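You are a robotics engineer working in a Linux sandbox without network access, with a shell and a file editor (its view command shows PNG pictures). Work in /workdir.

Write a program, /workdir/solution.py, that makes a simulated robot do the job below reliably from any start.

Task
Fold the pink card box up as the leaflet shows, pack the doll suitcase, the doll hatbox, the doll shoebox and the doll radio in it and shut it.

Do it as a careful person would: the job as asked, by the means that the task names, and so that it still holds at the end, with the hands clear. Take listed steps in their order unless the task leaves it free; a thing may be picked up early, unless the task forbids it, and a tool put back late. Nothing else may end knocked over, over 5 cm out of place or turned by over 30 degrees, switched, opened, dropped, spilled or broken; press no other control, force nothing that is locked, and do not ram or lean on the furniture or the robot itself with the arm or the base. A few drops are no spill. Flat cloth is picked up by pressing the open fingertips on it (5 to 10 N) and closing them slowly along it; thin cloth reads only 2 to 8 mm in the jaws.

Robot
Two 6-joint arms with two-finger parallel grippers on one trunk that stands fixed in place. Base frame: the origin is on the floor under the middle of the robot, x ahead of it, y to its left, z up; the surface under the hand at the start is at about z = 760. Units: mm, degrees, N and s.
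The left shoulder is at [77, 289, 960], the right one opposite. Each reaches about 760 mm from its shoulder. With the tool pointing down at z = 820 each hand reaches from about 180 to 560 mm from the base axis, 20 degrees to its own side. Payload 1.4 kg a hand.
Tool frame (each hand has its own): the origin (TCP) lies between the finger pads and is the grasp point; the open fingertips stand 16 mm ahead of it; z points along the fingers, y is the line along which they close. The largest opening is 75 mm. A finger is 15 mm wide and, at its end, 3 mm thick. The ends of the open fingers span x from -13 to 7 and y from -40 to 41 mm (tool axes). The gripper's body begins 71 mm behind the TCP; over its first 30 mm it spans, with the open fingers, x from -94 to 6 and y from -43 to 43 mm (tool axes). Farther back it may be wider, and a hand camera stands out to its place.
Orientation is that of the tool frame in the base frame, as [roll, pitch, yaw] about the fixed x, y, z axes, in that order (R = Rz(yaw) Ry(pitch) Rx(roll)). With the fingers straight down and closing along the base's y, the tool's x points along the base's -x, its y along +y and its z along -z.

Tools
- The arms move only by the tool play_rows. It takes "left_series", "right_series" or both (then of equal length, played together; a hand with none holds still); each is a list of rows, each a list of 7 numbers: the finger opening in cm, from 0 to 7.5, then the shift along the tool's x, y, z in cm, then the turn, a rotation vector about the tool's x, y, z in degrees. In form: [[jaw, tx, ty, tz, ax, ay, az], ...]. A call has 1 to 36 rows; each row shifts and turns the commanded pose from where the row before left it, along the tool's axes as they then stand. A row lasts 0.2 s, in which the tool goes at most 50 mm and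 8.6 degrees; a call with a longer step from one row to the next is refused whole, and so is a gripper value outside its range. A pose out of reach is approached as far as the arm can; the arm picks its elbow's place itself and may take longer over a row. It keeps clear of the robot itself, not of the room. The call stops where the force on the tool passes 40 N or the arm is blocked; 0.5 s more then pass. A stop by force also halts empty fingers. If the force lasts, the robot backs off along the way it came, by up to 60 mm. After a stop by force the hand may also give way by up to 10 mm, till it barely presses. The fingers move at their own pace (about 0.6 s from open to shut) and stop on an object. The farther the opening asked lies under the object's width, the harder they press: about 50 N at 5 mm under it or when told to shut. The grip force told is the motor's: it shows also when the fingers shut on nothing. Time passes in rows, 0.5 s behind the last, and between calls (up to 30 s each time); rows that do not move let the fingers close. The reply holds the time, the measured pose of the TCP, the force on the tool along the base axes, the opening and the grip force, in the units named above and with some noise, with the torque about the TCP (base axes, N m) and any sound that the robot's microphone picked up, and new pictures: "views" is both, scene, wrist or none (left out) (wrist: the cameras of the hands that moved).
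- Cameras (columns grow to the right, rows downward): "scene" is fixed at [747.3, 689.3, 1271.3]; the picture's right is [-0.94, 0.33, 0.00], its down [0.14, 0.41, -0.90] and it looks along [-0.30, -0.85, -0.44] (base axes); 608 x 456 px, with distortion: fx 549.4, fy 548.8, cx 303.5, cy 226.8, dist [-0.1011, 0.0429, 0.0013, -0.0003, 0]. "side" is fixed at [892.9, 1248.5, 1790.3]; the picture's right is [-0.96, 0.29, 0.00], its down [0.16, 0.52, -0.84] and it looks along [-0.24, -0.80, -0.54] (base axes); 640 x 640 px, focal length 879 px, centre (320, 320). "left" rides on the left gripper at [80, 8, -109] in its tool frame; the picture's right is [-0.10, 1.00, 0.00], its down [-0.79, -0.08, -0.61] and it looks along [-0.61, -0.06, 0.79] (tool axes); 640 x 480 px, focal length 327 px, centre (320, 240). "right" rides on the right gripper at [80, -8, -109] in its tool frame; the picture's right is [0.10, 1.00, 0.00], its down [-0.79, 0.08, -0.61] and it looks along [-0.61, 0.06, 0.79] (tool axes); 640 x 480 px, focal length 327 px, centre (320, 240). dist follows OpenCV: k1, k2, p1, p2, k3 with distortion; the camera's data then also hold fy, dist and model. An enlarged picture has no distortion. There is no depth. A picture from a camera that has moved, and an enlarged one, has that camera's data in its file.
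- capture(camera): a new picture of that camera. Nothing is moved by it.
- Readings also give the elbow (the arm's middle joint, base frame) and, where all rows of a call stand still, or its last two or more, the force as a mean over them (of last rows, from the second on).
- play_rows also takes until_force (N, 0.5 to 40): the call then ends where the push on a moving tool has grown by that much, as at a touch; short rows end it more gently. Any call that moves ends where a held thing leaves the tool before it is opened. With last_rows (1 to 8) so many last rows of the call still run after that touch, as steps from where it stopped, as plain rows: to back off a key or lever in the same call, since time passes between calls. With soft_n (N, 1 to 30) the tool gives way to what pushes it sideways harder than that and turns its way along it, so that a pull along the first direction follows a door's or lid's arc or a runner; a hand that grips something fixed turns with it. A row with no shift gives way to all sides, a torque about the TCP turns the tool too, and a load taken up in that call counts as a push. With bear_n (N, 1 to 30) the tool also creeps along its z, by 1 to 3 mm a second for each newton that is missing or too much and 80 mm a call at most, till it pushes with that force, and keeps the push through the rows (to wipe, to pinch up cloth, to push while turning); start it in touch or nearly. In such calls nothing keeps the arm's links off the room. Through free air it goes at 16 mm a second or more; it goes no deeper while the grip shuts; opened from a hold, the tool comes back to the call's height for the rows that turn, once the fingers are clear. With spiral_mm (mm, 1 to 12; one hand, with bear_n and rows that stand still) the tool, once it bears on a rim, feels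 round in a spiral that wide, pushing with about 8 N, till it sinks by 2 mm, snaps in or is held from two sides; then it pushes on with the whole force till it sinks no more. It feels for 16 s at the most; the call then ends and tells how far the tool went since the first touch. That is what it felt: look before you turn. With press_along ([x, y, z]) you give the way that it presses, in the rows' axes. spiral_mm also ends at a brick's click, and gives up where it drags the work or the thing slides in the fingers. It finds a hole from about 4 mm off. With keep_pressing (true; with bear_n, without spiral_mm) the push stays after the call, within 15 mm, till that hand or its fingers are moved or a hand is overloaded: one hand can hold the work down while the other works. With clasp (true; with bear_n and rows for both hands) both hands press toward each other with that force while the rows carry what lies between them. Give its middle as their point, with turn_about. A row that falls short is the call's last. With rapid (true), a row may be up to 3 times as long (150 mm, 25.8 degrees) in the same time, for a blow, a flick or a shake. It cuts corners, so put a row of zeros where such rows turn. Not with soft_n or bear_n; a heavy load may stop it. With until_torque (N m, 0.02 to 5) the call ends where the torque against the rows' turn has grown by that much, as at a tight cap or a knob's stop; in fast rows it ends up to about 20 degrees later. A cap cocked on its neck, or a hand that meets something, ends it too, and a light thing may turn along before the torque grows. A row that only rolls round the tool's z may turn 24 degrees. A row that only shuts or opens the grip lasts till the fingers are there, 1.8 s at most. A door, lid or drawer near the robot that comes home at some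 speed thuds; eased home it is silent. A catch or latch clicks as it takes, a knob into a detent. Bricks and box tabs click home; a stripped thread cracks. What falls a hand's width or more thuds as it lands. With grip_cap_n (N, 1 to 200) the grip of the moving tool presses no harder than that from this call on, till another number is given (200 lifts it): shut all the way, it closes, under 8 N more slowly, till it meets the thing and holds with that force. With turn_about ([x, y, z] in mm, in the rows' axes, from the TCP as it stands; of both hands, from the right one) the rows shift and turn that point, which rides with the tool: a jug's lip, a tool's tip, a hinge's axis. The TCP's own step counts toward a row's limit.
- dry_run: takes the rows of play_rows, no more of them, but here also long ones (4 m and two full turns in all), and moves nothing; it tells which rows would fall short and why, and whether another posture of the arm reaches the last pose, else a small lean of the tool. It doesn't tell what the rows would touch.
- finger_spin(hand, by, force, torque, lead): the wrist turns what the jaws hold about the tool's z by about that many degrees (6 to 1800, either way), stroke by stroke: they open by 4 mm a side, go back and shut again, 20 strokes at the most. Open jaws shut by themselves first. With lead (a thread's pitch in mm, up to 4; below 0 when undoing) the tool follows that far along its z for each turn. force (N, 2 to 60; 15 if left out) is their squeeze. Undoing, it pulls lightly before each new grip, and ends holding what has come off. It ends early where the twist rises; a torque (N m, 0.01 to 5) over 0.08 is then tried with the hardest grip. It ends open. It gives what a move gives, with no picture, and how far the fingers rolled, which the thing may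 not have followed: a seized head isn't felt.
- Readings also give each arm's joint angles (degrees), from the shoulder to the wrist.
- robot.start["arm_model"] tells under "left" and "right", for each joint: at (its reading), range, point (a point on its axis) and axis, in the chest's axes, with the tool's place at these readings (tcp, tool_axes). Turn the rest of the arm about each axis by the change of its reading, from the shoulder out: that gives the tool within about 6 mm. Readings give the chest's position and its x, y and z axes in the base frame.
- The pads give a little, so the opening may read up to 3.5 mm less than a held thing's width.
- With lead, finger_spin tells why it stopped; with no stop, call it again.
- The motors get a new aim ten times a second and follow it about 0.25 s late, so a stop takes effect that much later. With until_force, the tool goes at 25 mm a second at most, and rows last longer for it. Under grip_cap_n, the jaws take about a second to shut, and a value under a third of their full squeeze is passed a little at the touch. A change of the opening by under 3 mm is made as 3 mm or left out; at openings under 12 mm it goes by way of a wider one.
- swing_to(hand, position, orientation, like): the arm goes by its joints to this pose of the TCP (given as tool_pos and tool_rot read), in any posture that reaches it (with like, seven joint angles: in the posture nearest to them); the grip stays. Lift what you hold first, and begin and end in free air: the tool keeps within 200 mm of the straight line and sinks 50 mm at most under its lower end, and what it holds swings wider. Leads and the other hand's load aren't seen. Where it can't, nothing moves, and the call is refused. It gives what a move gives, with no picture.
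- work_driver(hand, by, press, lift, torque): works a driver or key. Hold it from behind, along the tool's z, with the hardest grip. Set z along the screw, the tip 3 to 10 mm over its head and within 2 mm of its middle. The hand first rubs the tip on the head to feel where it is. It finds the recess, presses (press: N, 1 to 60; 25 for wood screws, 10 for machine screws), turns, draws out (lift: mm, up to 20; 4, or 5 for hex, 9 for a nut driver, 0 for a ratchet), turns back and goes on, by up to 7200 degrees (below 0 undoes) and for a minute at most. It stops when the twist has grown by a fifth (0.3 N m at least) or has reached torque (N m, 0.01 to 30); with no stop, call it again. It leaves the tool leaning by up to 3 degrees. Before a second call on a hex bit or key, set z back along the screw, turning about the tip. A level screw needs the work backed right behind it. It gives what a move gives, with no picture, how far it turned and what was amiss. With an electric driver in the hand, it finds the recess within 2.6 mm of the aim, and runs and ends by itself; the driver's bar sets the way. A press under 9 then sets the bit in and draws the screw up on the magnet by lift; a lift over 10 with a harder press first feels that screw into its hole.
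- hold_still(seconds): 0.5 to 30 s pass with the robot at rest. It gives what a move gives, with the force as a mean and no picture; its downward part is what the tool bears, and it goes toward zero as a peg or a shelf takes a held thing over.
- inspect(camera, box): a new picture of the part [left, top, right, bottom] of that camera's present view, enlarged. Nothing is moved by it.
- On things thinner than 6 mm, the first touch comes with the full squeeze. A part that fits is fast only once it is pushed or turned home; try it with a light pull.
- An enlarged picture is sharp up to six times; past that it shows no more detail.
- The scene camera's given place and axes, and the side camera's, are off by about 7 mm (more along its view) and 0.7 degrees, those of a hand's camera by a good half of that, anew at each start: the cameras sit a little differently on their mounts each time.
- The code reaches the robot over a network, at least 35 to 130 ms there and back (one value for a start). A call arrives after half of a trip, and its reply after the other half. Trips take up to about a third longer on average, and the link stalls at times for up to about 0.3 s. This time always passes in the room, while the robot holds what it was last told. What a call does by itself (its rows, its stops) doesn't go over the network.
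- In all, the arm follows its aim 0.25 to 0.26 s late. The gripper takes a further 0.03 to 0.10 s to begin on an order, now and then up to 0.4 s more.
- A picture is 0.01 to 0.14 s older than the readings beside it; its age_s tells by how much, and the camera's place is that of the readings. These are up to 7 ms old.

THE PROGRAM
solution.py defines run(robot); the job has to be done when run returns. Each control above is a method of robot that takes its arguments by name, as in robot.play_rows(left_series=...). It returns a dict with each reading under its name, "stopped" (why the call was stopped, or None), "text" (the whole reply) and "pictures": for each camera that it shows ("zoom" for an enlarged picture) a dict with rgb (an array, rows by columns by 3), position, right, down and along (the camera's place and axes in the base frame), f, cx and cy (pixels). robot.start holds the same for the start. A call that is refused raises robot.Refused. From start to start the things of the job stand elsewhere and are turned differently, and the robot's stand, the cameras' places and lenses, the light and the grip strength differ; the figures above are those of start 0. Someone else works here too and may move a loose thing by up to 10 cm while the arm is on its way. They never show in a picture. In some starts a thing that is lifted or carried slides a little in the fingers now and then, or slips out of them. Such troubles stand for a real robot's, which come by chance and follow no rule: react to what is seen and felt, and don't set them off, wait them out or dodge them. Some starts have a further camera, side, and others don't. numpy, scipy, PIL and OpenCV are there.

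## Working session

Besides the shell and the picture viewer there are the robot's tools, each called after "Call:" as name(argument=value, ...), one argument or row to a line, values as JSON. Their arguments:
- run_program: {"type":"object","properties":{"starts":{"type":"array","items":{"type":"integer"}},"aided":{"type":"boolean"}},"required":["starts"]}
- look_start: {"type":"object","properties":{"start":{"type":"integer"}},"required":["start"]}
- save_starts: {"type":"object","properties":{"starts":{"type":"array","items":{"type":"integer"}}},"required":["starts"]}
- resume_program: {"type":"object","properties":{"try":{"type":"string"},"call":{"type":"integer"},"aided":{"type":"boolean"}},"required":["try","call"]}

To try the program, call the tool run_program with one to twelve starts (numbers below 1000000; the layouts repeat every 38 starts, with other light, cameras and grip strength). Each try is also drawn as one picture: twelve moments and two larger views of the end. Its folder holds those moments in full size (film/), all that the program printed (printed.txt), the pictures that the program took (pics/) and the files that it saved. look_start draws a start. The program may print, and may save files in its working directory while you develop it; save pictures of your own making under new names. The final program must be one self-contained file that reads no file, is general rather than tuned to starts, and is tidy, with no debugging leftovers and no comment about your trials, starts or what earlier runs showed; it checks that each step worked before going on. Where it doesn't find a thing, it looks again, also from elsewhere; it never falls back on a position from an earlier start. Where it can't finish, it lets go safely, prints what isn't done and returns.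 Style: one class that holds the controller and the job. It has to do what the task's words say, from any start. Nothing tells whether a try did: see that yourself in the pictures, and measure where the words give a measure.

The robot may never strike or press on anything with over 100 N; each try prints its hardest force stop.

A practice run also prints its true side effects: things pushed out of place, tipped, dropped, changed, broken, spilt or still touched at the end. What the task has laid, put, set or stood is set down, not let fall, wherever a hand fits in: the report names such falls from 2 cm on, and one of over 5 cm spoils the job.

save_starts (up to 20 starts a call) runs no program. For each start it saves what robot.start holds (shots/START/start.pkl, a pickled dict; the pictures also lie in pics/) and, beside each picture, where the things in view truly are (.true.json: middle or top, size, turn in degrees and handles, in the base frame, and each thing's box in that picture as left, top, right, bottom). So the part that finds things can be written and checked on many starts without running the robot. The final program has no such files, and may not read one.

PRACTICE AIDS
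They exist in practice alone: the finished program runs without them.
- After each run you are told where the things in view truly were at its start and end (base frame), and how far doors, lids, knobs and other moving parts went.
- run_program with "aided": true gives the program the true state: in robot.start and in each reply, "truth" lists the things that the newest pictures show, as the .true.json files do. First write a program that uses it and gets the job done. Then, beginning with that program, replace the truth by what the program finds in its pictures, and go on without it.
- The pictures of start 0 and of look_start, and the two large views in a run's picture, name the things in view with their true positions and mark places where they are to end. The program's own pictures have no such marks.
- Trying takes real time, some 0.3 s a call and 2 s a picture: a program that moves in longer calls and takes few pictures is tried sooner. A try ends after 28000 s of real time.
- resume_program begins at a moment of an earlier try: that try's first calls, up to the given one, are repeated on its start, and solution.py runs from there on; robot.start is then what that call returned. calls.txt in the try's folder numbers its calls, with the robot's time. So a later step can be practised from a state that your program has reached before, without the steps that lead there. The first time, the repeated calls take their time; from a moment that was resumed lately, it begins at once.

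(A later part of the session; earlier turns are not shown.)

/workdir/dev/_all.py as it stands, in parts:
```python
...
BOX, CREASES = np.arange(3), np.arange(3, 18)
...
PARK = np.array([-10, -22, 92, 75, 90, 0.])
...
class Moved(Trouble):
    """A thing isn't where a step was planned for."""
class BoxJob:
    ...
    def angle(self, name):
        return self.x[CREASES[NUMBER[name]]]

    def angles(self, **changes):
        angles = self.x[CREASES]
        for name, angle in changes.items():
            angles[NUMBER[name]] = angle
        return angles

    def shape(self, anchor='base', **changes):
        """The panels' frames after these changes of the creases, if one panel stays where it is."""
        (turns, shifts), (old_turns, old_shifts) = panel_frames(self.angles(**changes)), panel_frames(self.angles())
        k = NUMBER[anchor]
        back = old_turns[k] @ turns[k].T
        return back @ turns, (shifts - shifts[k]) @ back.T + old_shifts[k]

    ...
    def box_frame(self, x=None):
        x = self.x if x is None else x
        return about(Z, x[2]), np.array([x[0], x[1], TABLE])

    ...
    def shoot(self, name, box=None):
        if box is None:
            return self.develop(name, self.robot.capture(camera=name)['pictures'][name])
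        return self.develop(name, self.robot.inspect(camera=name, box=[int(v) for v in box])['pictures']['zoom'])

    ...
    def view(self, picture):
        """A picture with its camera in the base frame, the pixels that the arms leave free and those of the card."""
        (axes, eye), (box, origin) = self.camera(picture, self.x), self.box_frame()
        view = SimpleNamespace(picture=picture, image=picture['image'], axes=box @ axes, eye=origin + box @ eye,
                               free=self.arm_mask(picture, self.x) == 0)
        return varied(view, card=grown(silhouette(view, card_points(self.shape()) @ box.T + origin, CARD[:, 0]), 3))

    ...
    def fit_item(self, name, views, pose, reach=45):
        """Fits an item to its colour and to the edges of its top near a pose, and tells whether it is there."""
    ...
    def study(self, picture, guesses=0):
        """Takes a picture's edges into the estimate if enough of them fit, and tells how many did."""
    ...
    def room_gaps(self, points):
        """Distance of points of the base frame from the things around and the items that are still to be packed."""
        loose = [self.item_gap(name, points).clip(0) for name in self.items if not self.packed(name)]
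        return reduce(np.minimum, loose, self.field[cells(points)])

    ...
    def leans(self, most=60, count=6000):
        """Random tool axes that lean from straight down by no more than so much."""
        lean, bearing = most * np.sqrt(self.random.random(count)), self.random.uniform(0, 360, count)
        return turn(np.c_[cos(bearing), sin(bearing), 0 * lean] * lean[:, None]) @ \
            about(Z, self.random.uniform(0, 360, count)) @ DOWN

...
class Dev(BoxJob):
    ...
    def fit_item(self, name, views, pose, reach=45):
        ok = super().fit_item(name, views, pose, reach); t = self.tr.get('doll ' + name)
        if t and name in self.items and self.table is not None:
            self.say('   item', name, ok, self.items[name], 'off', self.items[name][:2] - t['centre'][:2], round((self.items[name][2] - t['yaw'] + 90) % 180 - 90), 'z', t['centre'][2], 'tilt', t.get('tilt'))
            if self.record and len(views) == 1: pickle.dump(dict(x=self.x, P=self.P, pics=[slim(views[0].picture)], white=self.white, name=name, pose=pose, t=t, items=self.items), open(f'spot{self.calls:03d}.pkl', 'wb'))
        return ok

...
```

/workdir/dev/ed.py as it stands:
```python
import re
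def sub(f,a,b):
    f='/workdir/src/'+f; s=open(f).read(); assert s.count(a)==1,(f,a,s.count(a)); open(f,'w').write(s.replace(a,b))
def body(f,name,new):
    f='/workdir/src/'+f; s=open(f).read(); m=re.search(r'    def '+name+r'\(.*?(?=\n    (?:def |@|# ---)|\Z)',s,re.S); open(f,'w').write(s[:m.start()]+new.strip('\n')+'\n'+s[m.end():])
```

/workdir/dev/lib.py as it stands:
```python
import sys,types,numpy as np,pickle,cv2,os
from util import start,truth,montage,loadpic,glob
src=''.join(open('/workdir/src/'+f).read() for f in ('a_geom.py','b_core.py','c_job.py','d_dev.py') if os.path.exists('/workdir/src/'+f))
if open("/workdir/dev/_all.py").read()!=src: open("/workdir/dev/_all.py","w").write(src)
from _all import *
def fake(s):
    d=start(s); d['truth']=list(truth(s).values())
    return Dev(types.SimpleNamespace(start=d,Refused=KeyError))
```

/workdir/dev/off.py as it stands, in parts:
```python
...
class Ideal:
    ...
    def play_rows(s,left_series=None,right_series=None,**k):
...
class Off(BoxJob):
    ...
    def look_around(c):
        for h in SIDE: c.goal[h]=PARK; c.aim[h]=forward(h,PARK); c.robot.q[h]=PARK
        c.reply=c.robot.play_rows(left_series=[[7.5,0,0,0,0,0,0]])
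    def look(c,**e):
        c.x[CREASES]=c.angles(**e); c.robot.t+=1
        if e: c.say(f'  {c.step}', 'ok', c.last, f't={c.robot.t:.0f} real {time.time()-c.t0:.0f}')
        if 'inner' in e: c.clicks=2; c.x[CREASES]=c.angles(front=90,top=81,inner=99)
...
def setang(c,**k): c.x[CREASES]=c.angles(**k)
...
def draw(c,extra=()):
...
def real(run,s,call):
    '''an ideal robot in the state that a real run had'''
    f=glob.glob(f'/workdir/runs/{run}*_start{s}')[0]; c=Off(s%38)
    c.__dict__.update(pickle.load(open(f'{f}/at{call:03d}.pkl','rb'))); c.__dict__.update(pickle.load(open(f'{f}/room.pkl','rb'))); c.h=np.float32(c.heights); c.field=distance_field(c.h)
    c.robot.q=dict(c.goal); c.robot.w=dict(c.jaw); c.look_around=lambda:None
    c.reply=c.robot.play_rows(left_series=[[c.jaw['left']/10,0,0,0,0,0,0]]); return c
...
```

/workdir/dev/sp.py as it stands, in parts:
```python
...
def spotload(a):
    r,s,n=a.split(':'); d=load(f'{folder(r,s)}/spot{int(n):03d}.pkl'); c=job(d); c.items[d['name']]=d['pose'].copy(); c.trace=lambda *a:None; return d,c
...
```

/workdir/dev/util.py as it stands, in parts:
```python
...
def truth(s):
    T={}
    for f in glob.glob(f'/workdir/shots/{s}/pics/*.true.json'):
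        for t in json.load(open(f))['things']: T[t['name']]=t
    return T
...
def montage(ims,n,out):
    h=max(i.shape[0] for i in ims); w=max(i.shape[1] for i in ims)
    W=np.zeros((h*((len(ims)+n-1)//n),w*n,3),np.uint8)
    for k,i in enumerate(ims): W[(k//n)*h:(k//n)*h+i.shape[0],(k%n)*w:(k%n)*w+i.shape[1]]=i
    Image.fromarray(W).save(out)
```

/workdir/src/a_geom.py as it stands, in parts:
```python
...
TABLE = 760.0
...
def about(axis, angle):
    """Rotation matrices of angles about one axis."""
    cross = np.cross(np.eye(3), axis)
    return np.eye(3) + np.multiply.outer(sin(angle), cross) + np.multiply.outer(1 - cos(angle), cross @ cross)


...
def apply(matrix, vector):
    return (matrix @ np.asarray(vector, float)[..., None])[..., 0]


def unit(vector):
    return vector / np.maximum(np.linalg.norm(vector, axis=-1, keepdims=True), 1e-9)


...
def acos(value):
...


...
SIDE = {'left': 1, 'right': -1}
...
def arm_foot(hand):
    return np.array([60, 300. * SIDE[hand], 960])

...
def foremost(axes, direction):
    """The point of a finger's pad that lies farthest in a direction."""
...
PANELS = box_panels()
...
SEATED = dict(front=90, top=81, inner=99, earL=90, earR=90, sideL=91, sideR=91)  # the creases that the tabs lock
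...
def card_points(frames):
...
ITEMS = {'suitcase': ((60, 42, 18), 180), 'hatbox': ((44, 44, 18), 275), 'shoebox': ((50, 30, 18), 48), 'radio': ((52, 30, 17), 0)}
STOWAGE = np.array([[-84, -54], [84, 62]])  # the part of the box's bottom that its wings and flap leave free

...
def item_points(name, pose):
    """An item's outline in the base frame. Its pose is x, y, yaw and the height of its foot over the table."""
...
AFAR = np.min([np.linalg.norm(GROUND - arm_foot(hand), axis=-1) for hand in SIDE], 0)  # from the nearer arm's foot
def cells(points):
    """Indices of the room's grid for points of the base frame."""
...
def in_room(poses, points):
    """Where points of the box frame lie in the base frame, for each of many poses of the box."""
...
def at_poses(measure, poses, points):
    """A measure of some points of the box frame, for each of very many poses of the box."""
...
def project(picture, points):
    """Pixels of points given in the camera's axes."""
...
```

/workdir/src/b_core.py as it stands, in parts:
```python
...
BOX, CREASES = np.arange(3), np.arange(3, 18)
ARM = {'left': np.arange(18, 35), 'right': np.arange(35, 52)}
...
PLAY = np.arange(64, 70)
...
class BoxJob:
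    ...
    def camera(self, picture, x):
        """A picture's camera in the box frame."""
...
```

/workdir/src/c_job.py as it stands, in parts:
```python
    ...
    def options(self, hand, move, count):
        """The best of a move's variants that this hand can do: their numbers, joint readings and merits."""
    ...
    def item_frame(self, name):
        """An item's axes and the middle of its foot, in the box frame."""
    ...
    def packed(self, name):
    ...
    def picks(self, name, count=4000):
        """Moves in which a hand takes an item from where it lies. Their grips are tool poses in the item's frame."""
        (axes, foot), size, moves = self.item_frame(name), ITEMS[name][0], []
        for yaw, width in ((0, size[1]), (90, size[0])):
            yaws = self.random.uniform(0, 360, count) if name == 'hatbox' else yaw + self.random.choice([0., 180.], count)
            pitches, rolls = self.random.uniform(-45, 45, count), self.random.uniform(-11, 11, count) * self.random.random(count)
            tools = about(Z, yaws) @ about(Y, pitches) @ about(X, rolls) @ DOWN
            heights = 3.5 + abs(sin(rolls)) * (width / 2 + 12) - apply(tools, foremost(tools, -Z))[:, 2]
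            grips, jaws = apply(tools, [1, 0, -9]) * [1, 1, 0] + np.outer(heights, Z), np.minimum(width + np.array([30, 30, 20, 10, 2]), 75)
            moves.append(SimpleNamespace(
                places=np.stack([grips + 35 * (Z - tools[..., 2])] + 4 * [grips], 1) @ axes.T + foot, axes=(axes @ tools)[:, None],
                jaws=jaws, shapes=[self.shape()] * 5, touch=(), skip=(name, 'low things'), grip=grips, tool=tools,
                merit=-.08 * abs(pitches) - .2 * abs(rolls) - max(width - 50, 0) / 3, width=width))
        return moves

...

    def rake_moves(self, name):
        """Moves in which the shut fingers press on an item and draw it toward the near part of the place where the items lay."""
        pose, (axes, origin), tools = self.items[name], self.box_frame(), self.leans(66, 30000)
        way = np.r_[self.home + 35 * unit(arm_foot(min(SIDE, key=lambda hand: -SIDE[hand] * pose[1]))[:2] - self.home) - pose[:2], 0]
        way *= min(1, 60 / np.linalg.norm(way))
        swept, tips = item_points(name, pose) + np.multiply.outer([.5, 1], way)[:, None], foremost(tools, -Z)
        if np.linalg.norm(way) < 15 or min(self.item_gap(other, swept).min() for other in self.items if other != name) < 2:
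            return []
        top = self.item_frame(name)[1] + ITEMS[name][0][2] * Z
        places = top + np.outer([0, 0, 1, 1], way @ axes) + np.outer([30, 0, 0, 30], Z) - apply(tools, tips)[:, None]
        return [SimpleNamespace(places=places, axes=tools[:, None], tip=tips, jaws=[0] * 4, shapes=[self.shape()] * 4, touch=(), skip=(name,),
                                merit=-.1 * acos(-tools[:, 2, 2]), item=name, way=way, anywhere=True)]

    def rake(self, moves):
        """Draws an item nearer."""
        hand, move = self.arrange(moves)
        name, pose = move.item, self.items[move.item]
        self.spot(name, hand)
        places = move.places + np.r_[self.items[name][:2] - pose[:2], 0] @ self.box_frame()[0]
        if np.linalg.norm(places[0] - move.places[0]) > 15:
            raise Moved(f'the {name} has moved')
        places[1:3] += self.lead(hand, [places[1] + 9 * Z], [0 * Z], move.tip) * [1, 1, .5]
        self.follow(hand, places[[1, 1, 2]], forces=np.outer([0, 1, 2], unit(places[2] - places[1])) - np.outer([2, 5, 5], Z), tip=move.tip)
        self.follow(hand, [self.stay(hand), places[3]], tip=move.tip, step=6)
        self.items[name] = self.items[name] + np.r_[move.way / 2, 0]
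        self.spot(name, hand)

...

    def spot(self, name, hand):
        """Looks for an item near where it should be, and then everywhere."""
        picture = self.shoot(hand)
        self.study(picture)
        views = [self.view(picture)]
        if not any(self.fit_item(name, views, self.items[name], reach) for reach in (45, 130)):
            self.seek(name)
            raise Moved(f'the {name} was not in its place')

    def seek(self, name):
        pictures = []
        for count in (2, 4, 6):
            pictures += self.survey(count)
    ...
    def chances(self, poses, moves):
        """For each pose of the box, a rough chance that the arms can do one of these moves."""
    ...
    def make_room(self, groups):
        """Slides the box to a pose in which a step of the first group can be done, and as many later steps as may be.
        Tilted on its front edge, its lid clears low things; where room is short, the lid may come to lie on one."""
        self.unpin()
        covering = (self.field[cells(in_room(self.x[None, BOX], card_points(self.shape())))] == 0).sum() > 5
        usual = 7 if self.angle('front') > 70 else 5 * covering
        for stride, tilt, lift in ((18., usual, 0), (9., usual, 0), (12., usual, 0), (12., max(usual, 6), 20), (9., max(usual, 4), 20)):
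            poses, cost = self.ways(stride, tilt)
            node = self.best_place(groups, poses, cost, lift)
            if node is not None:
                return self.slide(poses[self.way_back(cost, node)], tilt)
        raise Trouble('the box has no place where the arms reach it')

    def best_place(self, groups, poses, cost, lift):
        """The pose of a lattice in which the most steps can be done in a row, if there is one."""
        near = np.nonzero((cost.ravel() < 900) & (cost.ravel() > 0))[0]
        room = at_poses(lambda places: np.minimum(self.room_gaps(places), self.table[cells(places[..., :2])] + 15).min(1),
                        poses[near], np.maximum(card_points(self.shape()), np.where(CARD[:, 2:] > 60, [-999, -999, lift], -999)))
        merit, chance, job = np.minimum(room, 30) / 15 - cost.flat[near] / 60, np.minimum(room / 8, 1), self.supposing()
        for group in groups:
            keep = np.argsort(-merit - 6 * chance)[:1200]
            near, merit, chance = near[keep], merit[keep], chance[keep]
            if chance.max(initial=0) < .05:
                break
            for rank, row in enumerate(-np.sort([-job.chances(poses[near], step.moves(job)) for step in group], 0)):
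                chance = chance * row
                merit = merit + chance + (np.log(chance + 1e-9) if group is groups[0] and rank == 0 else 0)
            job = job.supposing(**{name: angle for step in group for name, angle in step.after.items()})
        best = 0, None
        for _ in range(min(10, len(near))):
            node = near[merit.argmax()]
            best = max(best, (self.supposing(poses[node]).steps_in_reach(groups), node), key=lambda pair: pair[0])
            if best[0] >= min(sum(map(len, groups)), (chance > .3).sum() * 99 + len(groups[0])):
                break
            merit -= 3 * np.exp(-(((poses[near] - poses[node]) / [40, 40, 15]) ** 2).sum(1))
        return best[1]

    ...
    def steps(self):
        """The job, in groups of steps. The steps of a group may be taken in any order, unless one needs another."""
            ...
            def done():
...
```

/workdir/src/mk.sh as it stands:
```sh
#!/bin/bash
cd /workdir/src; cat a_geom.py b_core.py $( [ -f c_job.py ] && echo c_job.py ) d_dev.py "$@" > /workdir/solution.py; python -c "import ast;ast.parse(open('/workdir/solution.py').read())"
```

View /workdir/m1.png

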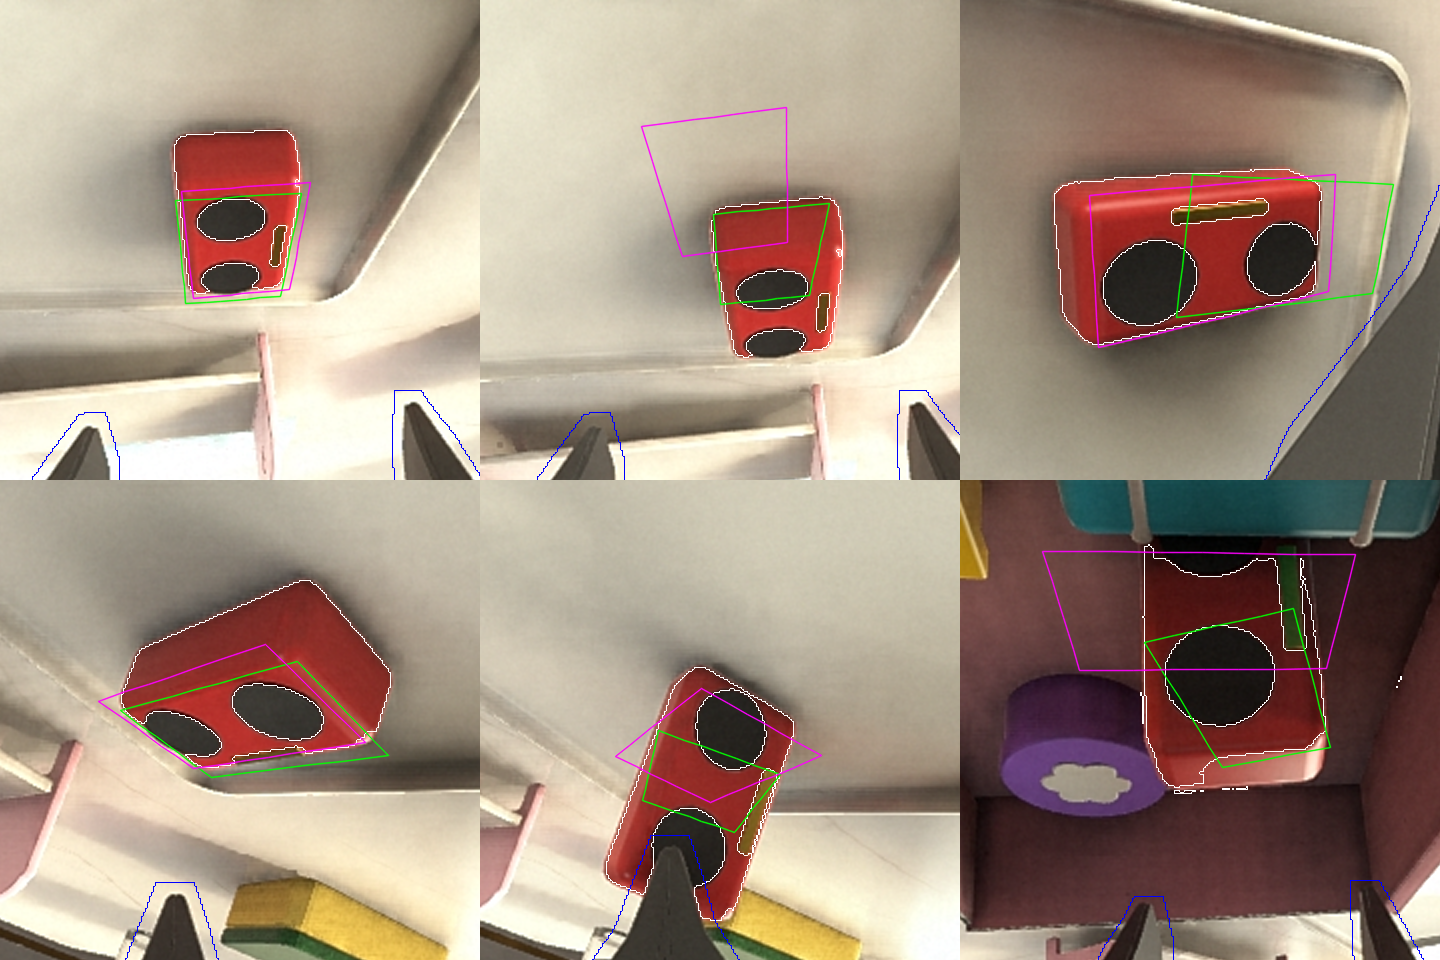

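```bash
cd /workdir/dev; cat > t4.py <<'E'
from sp import *
ds=[spotload(f'081:57:{n}') for n in (1129,1132,1143)]
for d,c in ds:
    p=d['pics'][0]; print(p['joints']['left'], d['x'][ARM['left']], d['x'][PLAY], d['x'][BOX]); print('  told',p['position'], 'mine', c.camera(p,0*d['x'])[1]+[0,0,TABLE], p.get('age_s'))
E
python t4.py; sed -n 300,418p ../src/b_core.py; grep -c "rake tip" ../runs/08[01]_start*/log.txt | grep -v ":0"
```

```text
[ 19.4  60.9  48.3  25.9  80.9 -14.3] [ 0.3  1.  -0.5  3.7 -0.  -1.3  3.4 -3.6 12.3  0.2  0.2 -0.6 10.7  7.  -2.4  0.2 -0.7] [0. 0. 0. 0. 0. 0.] [ 414.3 -120.6 1269.4]
  told [555.1 157.1 883.5] mine [554.5 156.3 884.5] 0.04
[ 18.8  69.6  30.7  34.7  77.2 -18.7] [ 0.3  1.  -0.5  3.7 -0.  -1.3  3.4 -3.6 12.3  0.2  0.2 -0.6 10.7  7.  -2.4  0.2 -0.7] [0. 0. 0. 0. 0. 0.] [ 414.3 -120.6 1269.4]
  told [578.4 159.5 886. ] mine [579.  158.6 887. ] 0.024
[ 26.   71.3  45.3  11.7  94.3 -88.2] [ 0.3  1.  -0.5  3.7 -0.  -1.3  3.4 -3.6 12.3  0.2  0.2 -0.6 10.7  7.  -2.4  0.2 -0.7] [0. 0. 0. 0. 0. 0.] [ 414.3 -120.4 1269.4]
  told [668.8 146.8 915.3] mine [667.8 146.1 916.4] 0.023
    def edge_marks(self, picture, x, reach, mask):
        """Finds the card's cut edges near where the estimate x puts them."""
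        *found, seen = edge_pixels(picture, *self.camera(picture, x), panel_frames(x[CREASES]), EDGES, mask == 0)
        if not seen.any():
            return None
        k, (flat, at, along, across) = EDGES[seen, 0].astype(int), (part[seen] for part in found)
        steps = np.arange(-reach - 4, reach + 4.01, .5)
        grid = at[:, None] + steps[:, None] * across[:, None]
        colour = sum(sample(picture['image'], grid + j * along[:, None]) for j in (-1, 0, 1)) / 3
        pink = colour[..., 0] - colour[..., 1]
        fall, inside = pink[:, 6:-10] - pink[:, 10:-6], pink[:, 2:-14]
        good = (inside > .14 * colour[:, 2:-14, 0]) & (inside > 14) & \
               (np.minimum(pink[:, 11:-5], pink[:, 13:-3]) < .72 * inside) & (sample(mask, grid)[:, 12:-4] == 0)
        score = np.where(good, fall / np.maximum(inside, 1), 0)
        peak = (score >= np.roll(score, 1, 1)) & (score > np.roll(score, -1, 1)) & (score > .16)
        peak[:, [0, -1]] = False
        weight = np.where(peak, np.minimum(score, .4) * np.exp(-.5 * (steps[8:-8] / (.8 * reach)) ** 2), 0)
        found, best = weight.max(1) > 0, np.clip(weight.argmax(1), 1, fall.shape[1] - 2)
        a, b, c = (fall[np.arange(len(k)), best + j] for j in (-1, 0, 1))
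        offset = steps[8:-8][best] + .5 * np.clip(.5 * (a - c) / np.minimum(a - 2 * b + c, -1e-6), -1, 1)
        return dict(panel=k[found], flat=flat[found], across=across[found], sought=k,
                    pixel=(at + offset[:, None] * across)[found])

    def edge_misses(self, picture, x, marks):
        """How far the estimate x misses the marks, in pixels, and how that changes with x."""
        axes, eye = self.camera(picture, x)
        turns, shifts = panel_frames(x[CREASES])
        k = marks['panel']
        points = apply(turns[k], marks['flat']) + shifts[k]

        def miss(p):
            return ((project(picture, (p - eye) @ axes) - marks['pixel']) * marks['across']).sum(1)

        misses = miss(points)
        slope = np.stack([miss(points + .01 * e) - misses for e in (X, Y, Z)], 1) / .01
        by_camera = -np.c_[slope, np.radians(np.cross(points - eye, slope))]
        name = picture['name']
        free = np.r_[BOX, ARM[name], PLAY] if name in SIDE else np.r_[BOX, FIXED[name]]
        J = np.zeros((len(k), len(x)))
        for i in free:
            moved_axes, moved_eye = self.camera(picture, x + .01 * (np.arange(len(x)) == i))
            change = moved_axes @ axes.T
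            J[:, i] = by_camera @ np.r_[moved_eye - eye, np.degrees(change[[2, 0, 1], [1, 2, 0]])] / .01
        for j, (_, point, axis, *_) in enumerate(PANELS.values()):
            swing = np.cross(turns[j] @ axis, points - turns[j] @ point - shifts[j])
            J[:, CREASES[j]] = np.radians((slope * swing).sum(1)) * CARRIED[k, j]
        return misses, J

    def fit(self, picture, x, reaches, mask):
        """Fits the estimate to a picture, beginning at x. Gives a score, the estimate, its information and the marks."""
        known = np.linalg.inv(self.P)
        for reach in reaches:
            marks = self.edge_marks(picture, x, reach, mask)
            if marks is None or len(marks['panel']) < 8:
                return -np.inf, x, known, None
            misses, J = self.edge_misses(picture, x, marks)
            for scale in np.maximum(.6, reach / np.array([3, 5, 7, 9])):
                weight = .25 / (1 + (misses / scale) ** 2) ** 2 / scale ** 2
                information = known + J.T * weight @ J
                step = -np.linalg.solve(information, J.T @ (weight * misses) + known @ (x - self.x))
                x, misses = x + step, misses + J @ step
        marks['misses'] = misses
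        return np.exp(-misses ** 2).sum() - (x - self.x) @ known @ (x - self.x), x, information, marks

    def guesses(self, picture, mask, count):
        """Those of many draws from the estimate's spread that put the card's edges nearest to a picture's."""
        turns, shifts = frames = self.shape()
        flat, _, _, across, seen = edge_pixels(picture, *self.camera(picture, self.x), frames, EDGES, mask == 0)
        k, edges = EDGES[seen, 0].astype(int), card_edges(picture['image'], 6) * (mask == 0)
        points = apply(turns[k], flat[seen]) + shifts[k]
        draws = self.random.multivariate_normal(self.x, 1.5 * self.P, 400)
        axes, eyes = map(np.array, zip(*(self.camera(picture, x) for x in draws)))
        scores = edge_strength(edges, project(picture, (points - eyes[:, None]) @ axes), across[seen]).sum(1)
        return list(draws[np.argsort(-scores)[:count]])

    def study(self, picture, guesses=0):
        """Takes a picture's edges into the estimate if enough of them fit, and tells how many did."""
        self.forget(PLAY, PLAY_SPREAD)
        self.x[PLAY] = 0
        mask = self.arm_mask(picture, self.x)
        starts = [self.x] + (self.guesses(picture, mask, guesses) if guesses else [])
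        reaches = (16, 10, 6, 3, 3) if guesses else (10, 6, 3, 3)
        score, x, information, marks = max((self.fit(picture, x, reaches, mask) for x in starts), key=lambda fit: fit[0])
        if marks is None or score < (.52 if guesses else LEASTF) * len(marks['sought']):
            return 0
        self.shift_box(x[BOX])
        self.x, self.P = x, np.linalg.inv(information)
        return score

    def study_fingers(self, hand, pictures):
        """The open fingertips, which stay dark in all of a hand's own pictures, tell where its camera sits."""
        pictures = [picture for picture in pictures if picture['name'] == hand]
        bright = np.sort([picture['rgb'].max(2) for picture in pictures], 0)[-2]
        for side in (1, -1):
            def pixel(x):
                axes, place = self.mount(hand, x)
                return project(pictures[0], ([7, side * (pictures[0]['openings'][hand] / 2 + 1.3), 13.2] - place) @ axes)

            tip = fingertip(bright, pixel(0 * self.x) + [0, 4])
            if tip is not None:
                self.measure(lambda x: pixel(x) - tip, ARM[hand][6:12], .5)

    def measure(self, miss, free, spread):
        """Takes a measurement into the estimate, unless it is too unlikely."""
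        misses = np.atleast_1d(miss(self.x))
        J = np.zeros((len(misses), len(self.x)))
        for i in free:
            J[:, i] = (miss(self.x + .01 * (np.arange(len(self.x)) == i)) - misses) / .01
        expected = J @ self.P @ J.T + spread ** 2 * np.eye(len(misses))
        if misses @ np.linalg.solve(expected, misses) > 12 + 2 * len(misses):
            return False
        gain = self.P @ J.T @ np.linalg.inv(expected)
        self.x, self.P = self.x - gain @ misses, self.P - gain @ expected @ gain.T
        return True

    def forget(self, which, spread):
        self.P[which], self.P[:, which] = 0, 0
        self.P[which, which] = np.square(spread)

../runs/081_start57/log.txt:2
```

```bash
cd /workdir/dev; grep -n "^ *11\(2[6-9]\|3[0-3]\)" ../runs/081_start57/calls.txt | cut -c1-200; cat > t4.py <<'E'
from sp import *
ims=[]
for n in (1129,1132):
    d,c=spotload(f'081:57:{n}'); p=d['pics'][0]; v=c.view(p); t=d['t']; im=p['rgb'].copy()
    u=project(p,(item_points('radio',np.r_[t['centre'][:2],t['yaw'],4])-v.eye)@v.axes); cv2.polylines(im,[np.int32(u[1::2])],True,(255,0,255),1); ims.append(im)
    print(p['along'],v.axes[:,2],v.eye,t['centre'])
montage(ims,2,'/workdir/m1.png')
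E
python t4.py
```

```text
1126:1126 1765.4 s play_rows
1127:1127 1765.6 s dry_run
1128:1128 1770.6 s play_rows
1129:1129 1770.8 s capture
1130:1130 1771.2 s dry_run
1131:1131 1772.4 s play_rows
1132:1132 1772.5 s capture
1133:1133 1772.9 s inspect
[ 0.8 -0.6 -0.1] [ 0.8 -0.6 -0.2] [568.1 162.1 876.4] [693.0, 59.0, 772.0]
[ 0.7 -0.7 -0.1] [ 0.7 -0.7 -0.2] [592.  163.1 878.8] [693.0, 59.0, 772.0]
```

View /workdir/m1.png

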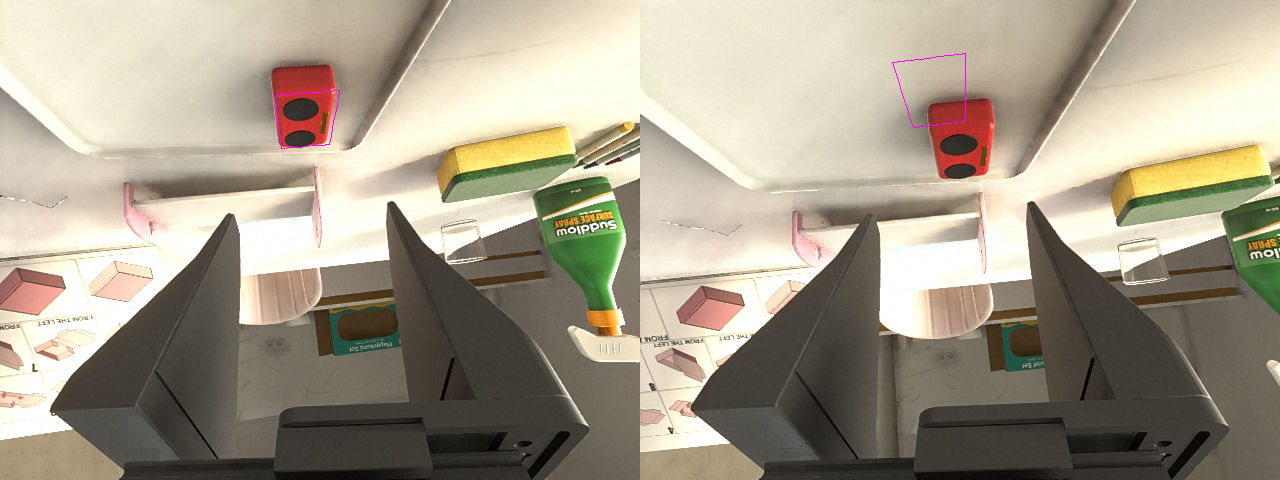

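```bash
cd /workdir/dev; cat > p1.py <<'E'
from ed import *
sub('c_job.py',"pitches, rolls = self.random.uniform(-45, 45, count),","pitches, rolls = self.random.uniform(-PITCH, PITCH, count),")
sub('a_geom.py',"STOWAGE = ","PITCH = 60\nSTOWAGE = ")
E
python p1.py; cat > t5.py <<'E'
from off import *
for s in range(int(sys.argv[1]),38,2):
    c=Off(s); c.look_around(); c.x[CREASES]=c.angles(**SEATED,rearL=90,rearR=90,wingL=95,wingR=95,flap=55,back=28); c.x[BOX]=[500,-900,0]; out=[]
    for n,p in c.items.items():
        r=[]
        for _all.PITCH in (45,60):
            r.append(max(len(c.options(h,m,60)[0]) for m in c.picks(n) for h in SIDE))
        if r[0]<40: out.append((n,round(min(np.linalg.norm(p[:2]-arm_foot(h)[:2]) for h in SIDE)),r))
    if out: print(s,out,flush=True)
E
python t5.py 0 > /tmp/a.txt 2>&1 & python t5.py 1 > /tmp/b.txt 2>&1; wait; cat /tmp/a.txt /tmp/b.txt; cat ../runs/08[01]_start*/log.txt | grep "   item" | python -c "
import sys,re,numpy as np
a=np.array([[float(v) for v in re.search(r'off \[(.*?)\]',l)[1].split()] for l in sys.stdin]); d=np.linalg.norm(a,axis=1); print(len(d),np.sort(d)[-25:].round())"
```

```text
Traceback (most recent call last):
  File "/workdir/dev/t5.py", line 6, in <module>
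    for _all.PITCH in (45,60):
        ^^^^
NameError: name '_all' is not defined. Did you mean: 'all'?
Traceback (most recent call last):
  File "/workdir/dev/t5.py", line 6, in <module>
    for _all.PITCH in (45,60):
        ^^^^
NameError: name '_all' is not defined. Did you mean: 'all'?
227 [13. 14. 14. 14. 14. 14. 14. 14. 14. 15. 15. 16. 16. 16. 16. 16. 16. 17.
 19. 22. 24. 29. 36. 51. 68.]
```

```bash
cd /workdir/dev; sed -i '1a import _all' t5.py; python t5.py 0 > /tmp/a.txt 2>&1 & python t5.py 1 > /tmp/b.txt 2>&1; wait; cat /tmp/a.txt /tmp/b.txt; grep "   item" ../runs/08[01]_start*/log.txt | python -c "
import sys,re,numpy as np
for l in sys.stdin:
    if np.linalg.norm([float(v) for v in re.search(r'off \[(.*?)\]',l)[1].split()])>15.5: print(l[8:].strip()[:150])"
```

```text
0 [('hatbox', 641, [33, 24])]
12 [('shoebox', 675, [0, 0])]
22 [('hatbox', 688, [0, 0]), ('radio', 720, [0, 0])]
24 [('hatbox', 645, [34, 36])]
30 [('shoebox', 692, [0, 0])]
32 [('shoebox', 627, [37, 23])]
15 [('shoebox', 676, [0, 0])]
19 [('radio', 673, [0, 0])]
080_start44/log.txt:   item radio True [573.  24. -43.   4.] off [ 9. 13.] 1 z 772.0 tilt 0
080_start44/log.txt:   item radio True [ 261.   -77.6 1796.7    3.5] off [ 5.  16.4] -5 z 771.0 tilt 0
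080_start45/log.txt:   item radio True [ 391.5 -125.5 1087.6    3.5] off [13.5 -8.5] 0 z 771.0 tilt 0
080_start48/log.txt:   item hatbox True [505. 205.   0.   4.] off [15. -4.] 79 z 773.0 tilt 0
080_start48/log.txt:   item shoebox False [432. 100. -89.   4.] off [-68.  -7.] -3 z 773.0 tilt 0
081_start57/log.txt:   item radio True [724.  41. -49.   4.] off [ 31. -18.] -4 z 772.0 tilt 0
081_start57/log.txt:   item radio True [704.  47. -52.   4.] off [ 11. -12.] -7 z 772.0 tilt 0
081_start57/log.txt:   item radio True [677.8  76.7 -10.    4. ] off [21.8 -1.3] 18 z 791.0 tilt 86
081_start57/log.txt:   item radio True [671.8  74.7 -11.    4. ] off [18.8 -2.3] -49 z 790.0 tilt 90
081_start57/log.txt:   item radio True [676.8  73.7 -11.    4. ] off [23.8 -3.3] -49 z 790.0 tilt 90
081_start57/log.txt:   item radio True [ 430.1  -95.1 1105.6    3.5] off [25.1 13.9] -72 z 789.0 tilt 90
081_start61/log.txt:   item suitcase True [495. 175.  58.   4.] off [12. 11.] -1 z 773.0 tilt 0
081_start61/log.txt:   item suitcase True [495. 174.  58.   4.] off [12. 10.] -1 z 773.0 tilt 0
081_start61/log.txt:   item hatbox False [438.  92.   0.   4.] off [-41. -31.] -55 z 773.0 tilt 0
```

```bash
cd /workdir/runs; grep -l "rake" */log.txt */printed.txt 2>/dev/null | head; for f in $(grep -l "rake tip" */log.txt); do echo $f; grep -B5 -A2 "rake tip" $f | grep -E "item|rake tip|lead tip" | cut -c1-150; done | head -50; cd ../dev; python - <<'E'
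from util import *
for s in (12,15,19,22,30):
    t=truth(s); print(s,[(k,v['centre'],v.get('yaw'),v.get('size')) for k,v in t.items() if 'doll' in k and k.split()[-1] in ('suitcase','hatbox','shoebox','radio') or 'tray' in k])
E
```

```text
079_start22/log.txt
081_start57/log.txt
079_start22/log.txt
1044 l lead tip [-289.1 -109.4   24.1] err [ 1.1  0.2 -1.3] F [ 5.6 -2.2  1. ] w 0.0  t=1723/3110
1046 l lead tip [-290.7 -108.    32.6] err [0.7 0.6 1.7] F [ 3.2 -1.6  0.7] w 0.0  t=1724/3112
1048 l rake tip [-265.9 -163.1   21.7] err [-0.5 -0.3  0.4] F [-1.2  2.7  5. ] w 0.0  t=1730/3119
1050 l rake tip [-262.  -161.8   43.8] err [ 2.8  0.4 -8.3] F [ 0.5 -1.2 -0.9] w 0.0  t=1733/3123
   item hatbox True [676.1  92.    0.    4. ] off [ 0.1 -1. ] 42 z 773.0 tilt 0
   item radio True [756. 108. -40.   4.] off [-1.  4.] -5 z 772.0 tilt 0
1132 l lead tip [-348.3 -169.6   33.4] err [ 1.2 -0.3  3.4] F [-1.2  0.9 -0.2] w 0.0  t=1900/3383
1134 l lead tip [-347.6 -168.6   30.1] err [2.8 0.4 2.8] F [ 4.7 -1.2  0.4] w 0.0  t=1902/3385
1136 l rake tip [-281.1 -182.3    3.9] err [ 11.8  -1.9 -15.7] F [-3.3  1.4  3.1] w 0.0  t=1907/3390
1138 l rake tip [-286.6 -182.3   43.7] err [ 3.5 -2.  -6.8] F [ 0.   0.  -0.8] w 0.0  t=1910/3394
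   item radio True [731.2 131.2 -15.    4. ] off [20.2 -1.8] 9 z 781.0 tilt 159
1152 l lead tip [-319.3 -188.9   33.2] err [2.6 0.8 1.9] F [0.  0.5 0.3] w 0.0  t=1934/3420
1154 l lead tip [-317.2 -188.    27.7] err [ 3.8  1.6 -1.1] F [-3.7  1.2 -0.2] w 0.0  t=1935/3421
1156 l rake tip [-259.7 -184.6   19.5] err [ 2.9 -2.8 -1.8] F [-2.7 -0.4  5.4] w 0.0  t=1940/3427
1158 l rake tip [-254.9 -181.2   43.6] err [ 4.2 -0.8 -7.4] F [-1.9  0.6 -0.6] w 0.0  t=1943/3431
   item radio True [675.9 112.8 -15.    4. ] off [-1.1 -1.2] 2 z 772.0 tilt 180
081_start57/log.txt
1179 l lead tip [-310.3 -135.1   33. ] err [-3.6 -1.   6.6] F [ 1.5 -0.3  0. ] w 0.0  t=1825/2913
1181 l lead tip [-305.  -136.7   23.5] err [-0.9 -1.8 -0.4] F [-3.1  1.3  0.4] w 0.0  t=1826/2914
1183 l rake tip [-238.8 -166.7    3.8] err [ 11.4  -9.5 -16.7] F [-3.7  1.6  2.4] w 0.0  t=1831/2919
1185 l rake tip [-251.5 -160.8   49.9] err [-0.6 -1.4 -0.6] F [ 0.1 -1.3 -1. ] w 0.0  t=1834/2922
   item radio True [677.8  76.7 -10.    4. ] off [21.8 -1.3] 18 z 791.0 tilt 86
12 [('doll suitcase', [666.0, 217.0, 773.0], -141.0, [60.0, 48.0, 18.0]), ('doll hatbox', [594.0, 160.0, 773.0], -145.0, [44.0, 44.0, 18.0]), ('doll shoebox', [716.0, 147.0, 773.0], -152.0, [50.0, 30.0, 18.0]), ('doll radio', [641.0, 93.0, 772.0], -139.0, [52.0, 30.0, 17.0])]
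15 [('doll suitcase', [651.0, 198.0, 773.0], -125.0, [60.0, 48.0, 18.0]), ('doll hatbox', [596.0, 124.0, 773.0], -129.0, [44.0, 44.0, 18.0]), ('doll shoebox', [718.0, 143.0, 773.0], -136.0, [50.0, 30.0, 18.0]), ('doll radio', [659.0, 72.0, 772.0], -123.0, [52.0, 30.0, 17.0])]
19 [('doll suitcase', [564.0, 72.0, 773.0], -44.0, [60.0, 48.0, 18.0]), ('doll hatbox', [628.0, 6.0, 773.0], -48.0, [44.0, 44.0, 18.0]), ('doll shoebox', [628.0, 129.0, 773.0], -55.0, [50.0, 30.0, 18.0]), ('doll radio', [689.0, 61.0, 772.0], -42.0, [52.0, 30.0, 17.0])]
22 [('doll suitcase', [630.0, 100.0, 773.0], -37.0, [60.0, 48.0, 18.0]), ('doll hatbox', [702.0, 43.0, 773.0], -41.0, [44.0, 44.0, 18.0]), ('doll shoebox', [686.0, 165.0, 773.0], -48.0, [50.0, 30.0, 18.0]), ('doll radio', [756.0, 104.0, 772.0], -35.0, [52.0, 30.0, 17.0])]
30 [('doll suitcase', [667.0, 185.0, 773.0], -129.0, [60.0, 48.0, 18.0]), ('doll hatbox', [607.0, 116.0, 773.0], -133.0, [44.0, 44.0, 18.0]), ('doll shoebox', [730.0, 126.0, 773.0], -140.0, [50.0, 30.0, 18.0]), ('doll radio', [666.0, 59.0, 772.0], -127.0, [52.0, 30.0, 17.0])]
```

```bash
cd /workdir/dev; sed -n 60,70p ../src/a_geom.py; cat > p1.py <<'E'
from ed import *
sub('c_job.py',"self.random.uniform(-PITCH, PITCH, count),","self.random.uniform(-45, 45, count),")
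sub('a_geom.py',"PITCH = 60\n","")
body('c_job.py','rake_moves','''    def rake_moves(self, name, count=30000):
        """Moves in which the shut fingers press on the nearest loose item and draw it nearer, within the place where the
        items lay. It goes lengthwise if it can, and is pressed behind its middle, so that it doesn't tip over."""
        pose, axes, tools = self.items[name], self.box_frame()[0], self.leans(66, count)
        if any(AFAR[cells(self.items[other][:2])] < AFAR[cells(pose[:2])] and not self.packed(other) for other in self.items):
            return []
        ways = np.c_[self.home + self.random.uniform(-40, 40, (300, 2)) - pose[:2], np.zeros(300)]
        merit = 3 * abs(unit(ways) @ about(Z, pose[2]))[:, 0] - .02 * np.linalg.norm(ways, axis=1) - \\
            .1 * np.maximum(AFAR[cells(pose[:2] + ways[:, :2])], 660)
        way, tips, behind = ways[merit.argmax()] @ axes, foremost(tools, -Z), self.random.uniform(0, 10, count)
        tops = self.item_frame(name)[1] + ITEMS[name][0][2] * Z - np.outer(behind, unit(way))
        places = (tops - apply(tools, tips))[:, None] + np.outer([0, 0, 1, 1], way) + np.outer([30, 0, 0, 30], Z)
        return [SimpleNamespace(places=places, axes=tools[:, None], tip=tips, jaws=[0] * 4, shapes=[self.shape()] * 4, touch=(), skip=(name,),
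                                merit=behind - .1 * acos(-tools[:, 2, 2]), item=name, way=axes @ way, anywhere=True)]
''')
body('c_job.py','spot','''    def spot(self, name, hand):
        """Looks for an item near where it should be, till two looks agree, and then everywhere."""
        for _ in range(4):
            picture, pose = self.shoot(hand), self.items[name]
            self.study(picture)
            views = [self.view(picture)]
            if not any(self.fit_item(name, views, pose, reach) for reach in (45, 130)):
                self.seek(name)
                raise Moved(f'the {name} was not in its place')
            if np.linalg.norm((self.items[name] - pose)[:2]) < 9:
                break
''')
E
python p1.py; grep -n "AFAR =" ../src/a_geom.py; cat > t5.py <<'E'
from off import *
for s in (12,15,19,22,30):
    c=Off(s); c.look_around(); c.x[CREASES]=c.angles(**SEATED,rearL=90,rearR=90,wingL=95,wingR=95,flap=55,back=28)
    d={n:AFAR[cells(p[:2])] for n,p in c.items.items()}; n=max(d,key=d.get); print(s,{k:round(v) for k,v in d.items()}); c.items={n:c.items[n]}
    for k in range(2):
        m=c.rake_moves(n)[0]; nn,q,me=c.options('left',m,24); e=c.items[n]+np.r_[m.way,0]
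        print('  ',n,c.items[n],m.way,len(nn),'behind',(m.merit+.1*acos(-m.axes[:,0,2,2]))[nn[:3]],'lean',acos(-m.axes[nn[:3],0,2,2]),'after',AFAR[cells(e[:2])].round(),end=' ')
        o=c.items[n]; c.items[n]=e; print('picks',[len(c.options('left',m,60)[0]) for m in c.picks(n)]); c.items[n]=o
E
python t5.py
```

```text
def varied(move, **changes):
    return SimpleNamespace(**vars(move) | changes)


def variant(move, number):
    """One of a move's variants."""
    return varied(move, **{name: value[number] for name, value in vars(move).items()
                           if isinstance(value, np.ndarray) and len(value) == len(move.merit)})

373:AFAR = np.min([np.linalg.norm(GROUND - arm_foot(hand), axis=-1) for hand in SIDE], 0)  # from the nearer arm's foot
12 {'suitcase': 648, 'hatbox': 588, 'shoebox': 706, 'radio': 647}
   shoebox [718. 148.  28.   4.] [-53.3 -15.8   0. ] 24 behind [9.9 9.7 9.6] lean [43.7 46.2 46.4] after 659.0 picks [60, 52]
   shoebox [718. 148.  28.   4.] [-51.  -17.5   0. ] 24 behind [ 9.9 10.   9.9] lean [46.7 49.4 45.1] after 659.0 picks [52, 35]
15 {'suitcase': 631, 'hatbox': 597, 'shoebox': 707, 'radio': 673}
   shoebox [ 718.  143. -136.    4.] [-57.6 -26.5   0. ] 24 behind [10.   9.8 10. ] lean [44.4 43.8 47.1] after 659.0 picks [0, 60]
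   shoebox [ 718.  143. -136.    4.] [-53.1 -20.3   0. ] 24 behind [9.8 9.9 9.9] lean [40.6 42.7 46.1] after 661.0 picks [0, 60]
19 {'suitcase': 590, 'hatbox': 672, 'shoebox': 628, 'radio': 703}
   radio [689.  61. -42.   4.] [-36.9  30.7   0. ] 24 behind [10.   9.8 10. ] lean [44.4 43.8 47.1] after 657.0 picks [60, 0]
   radio [689.  61. -42.   4.] [-39.6  21.6   0. ] 24 behind [9.8 9.9 9.6] lean [40.6 42.7 41.7] after 659.0 picks [60, 0]
22 {'suitcase': 635, 'hatbox': 717, 'shoebox': 670, 'radio': 749}
   radio [753. 106. -33.   4.] [-86.6  31.4   0. ] 24 behind [9.6 9.  9.9] lean [59.2 54.3 57.1] after 658.0 picks [60, 0]
   radio [753. 106. -33.   4.] [-83.2  39.1   0. ] 24 behind [9.4 9.9 9.9] lean [53.8 58.3 55.8] after 660.0 picks [60, 0]
30 {'suitcase': 647, 'hatbox': 609, 'shoebox': 721, 'radio': 681}
   shoebox [ 730.  126. -140.    4.] [-68. -18.   0.] 24 behind [ 9.8  9.9 10. ] lean [46.9 52.  53.6] after 660.0 picks [1, 60]
   shoebox [ 730.  126. -140.    4.] [-67.5 -13.6   0. ] 24 behind [9.9 9.6 9.1] lean [46.7 51.2 43.8] after 660.0 picks [0, 60]
```

```bash
cd /workdir/dev; python - <<'E'
from ed import *
sub('c_job.py',"np.r_[move.way / 2, 0]","np.r_[.8 * move.way, 0]")
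E
cat > t1.py <<'E'
from off import *
c=real('081',58,522); c.look(); c.x[BOX]=[614.2,-180.3,814.3]; setang(c,wingL=90,wingR=90,flap=55); c.robot.q={h:PARK for h in SIDE}; c.goal=dict(c.robot.q); c.reply=c.robot.play_rows(left_series=[[7.5,0,0,0,0,0,0]])
groups=c.steps()
left=[[st for st in g if not st.done()] for g in groups]; left=[g for g in left if g]
print([[s.name for s in g] for g in left])
for stride,tilt in ((18.,7),(9.,7)):
    t=time.time(); poses,cost=c.ways(stride,tilt); ok=cost.ravel()<900
    print(stride,'reachable',ok.sum(),np.isfinite(cost).sum(),time.time()-t)
    if ok.sum(): print(poses[ok].min(0),poses[ok].max(0))
    P=poses[ok][::max(1,ok.sum()//3000)]; ch=c.chances(P,left[0][0].moves(c)); print('chance',np.sort(ch)[-5:], P[np.argsort(ch)[-3:]], (ch>.1).mean())
    node=c.best_place(left,poses,cost,0); print(node, node and poses[node])
E
python t1.py
```

```text
[['back wall'], ['suitcase', 'hatbox', 'shoebox', 'radio'], ['lid']]
18.0 reachable 9793 9936 1.872295618057251
[ 182.1 -578.2  814.3] [ 736.7  -17.4 1164.3]
chance [0.5 0.5 0.5 0.5 0.5] [[ 348.6 -133.6 1034.3]
 [ 348.6  -97.6 1034.3]
 [ 398.1  -73.3 1044.3]] 0.031546707503828486
None None
9.0 reachable 45689 46898 9.101485967636108
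[ 265.4 -434.5  814.3] [ 735.1  -49.7 1169.3]
chance [0.3 0.3 0.3 0.3 0.3] [[ 342.6  -88.6  914.3]
 [ 369.4 -122.8  909.3]
 [ 360.6  -88.6  914.3]] 0.020354563361785948
None None
```

```bash
cd /workdir/dev; python - <<'E'
from ed import *
sub('c_job.py',"""        for stride, tilt, lift in ((18., usual, 0), (9., usual, 0), (12., usual, 0), (12., max(usual, 6), 20), (9., max(usual, 4), 20)):
            poses, cost = self.ways(stride, tilt)
            node = self.best_place(groups, poses, cost, lift)
""","""        for stride, tilt, lift, breadth in ((18., usual, 0, 3000), (18., usual, 0, 12000), (9., usual, 0, 12000), (12., max(usual, 6), 0, 12000)):
            poses, cost = self.ways(stride, tilt)
            node = self.best_place(groups, poses, cost, lift, breadth)
""")
sub('c_job.py',"def best_place(self, groups, poses, cost, lift):","def best_place(self, groups, poses, cost, lift, breadth):")
sub('c_job.py',"keep = np.argsort(-merit - 6 * chance)[:1200]","keep = np.argsort(-merit - 6 * chance)[:breadth if group is groups[0] else 1200]")
E
cat > t6.py <<'E'
from off import *
c=real('081',87,242); print(c.x[BOX]); setang(c,sideR=float(sys.argv[1]))
groups=c.steps(); step=groups[0][3 if c.angle('sideR')<4 else 1]; print(step.name)
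# all poses that are free when lying, regardless of the way there
g=np.stack(np.meshgrid(np.arange(100,620,15.),np.arange(-520,500,15.),np.arange(0,360,7.5),indexing='ij'),-1).reshape(-1,3)
pts=card_points(c.shape())
for ev in (23,5,1):
    g=g[at_poses(lambda p:c.room_gaps(p).min(1),g,pts[::ev])>0]
feet=in_room(g,np.c_[PANELS['base'][3]*.8,np.zeros(4)]); tb=c.table[cells(feet[...,:2])].min(1)
print(len(g),(tb>0).sum()); ch=c.chances(g,step.moves(c)); room=at_poses(lambda p:c.room_gaps(p).min(1),g,pts)
for m,tag in ((tb>0,'on table'),(tb<=0,'unknown')):
    k=np.nonzero(m&(ch>.1))[0]; print(tag,len(k))
    for i in k[np.argsort(-(ch*np.minimum(room,12))[k])[:8]]: print('  ',g[i],ch[i].round(2),room[i].round())
k=np.nonzero(ch>.1)[0]; k=k[np.argsort(-(ch*np.minimum(room,12))[k])]
cv2.imwrite(f'/tmp/d{sys.argv[1]}.png',draw(c,list(g[k[:60:12]]))[...,::-1])
E
python t6.py 0 > /tmp/a.txt 2>&1 & python t6.py 10 > /tmp/b.txt 2>&1; wait; cat /tmp/a.txt /tmp/b.txt; python -c "
import cv2,numpy as np
a=cv2.imread('/tmp/d0.png');b=cv2.imread('/tmp/d10.png');import glob
s=cv2.imread(glob.glob('/workdir/shots/11/pics/*scene*.png')[0]); s=cv2.resize(s,(760,570))
cv2.imwrite('/workdir/m1.png',np.r_[np.concatenate([a,b],1),np.concatenate([s,np.zeros((570,a.shape[1]*2-760,3),'uint8')],1)])"
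```

```text
[ 261.5 -171.6  199.8]
sideR ajar
171 134
on table 0
unknown 0
[ 261.5 -171.6  199.8]
sideR
176 138
on table 0
unknown 0
```

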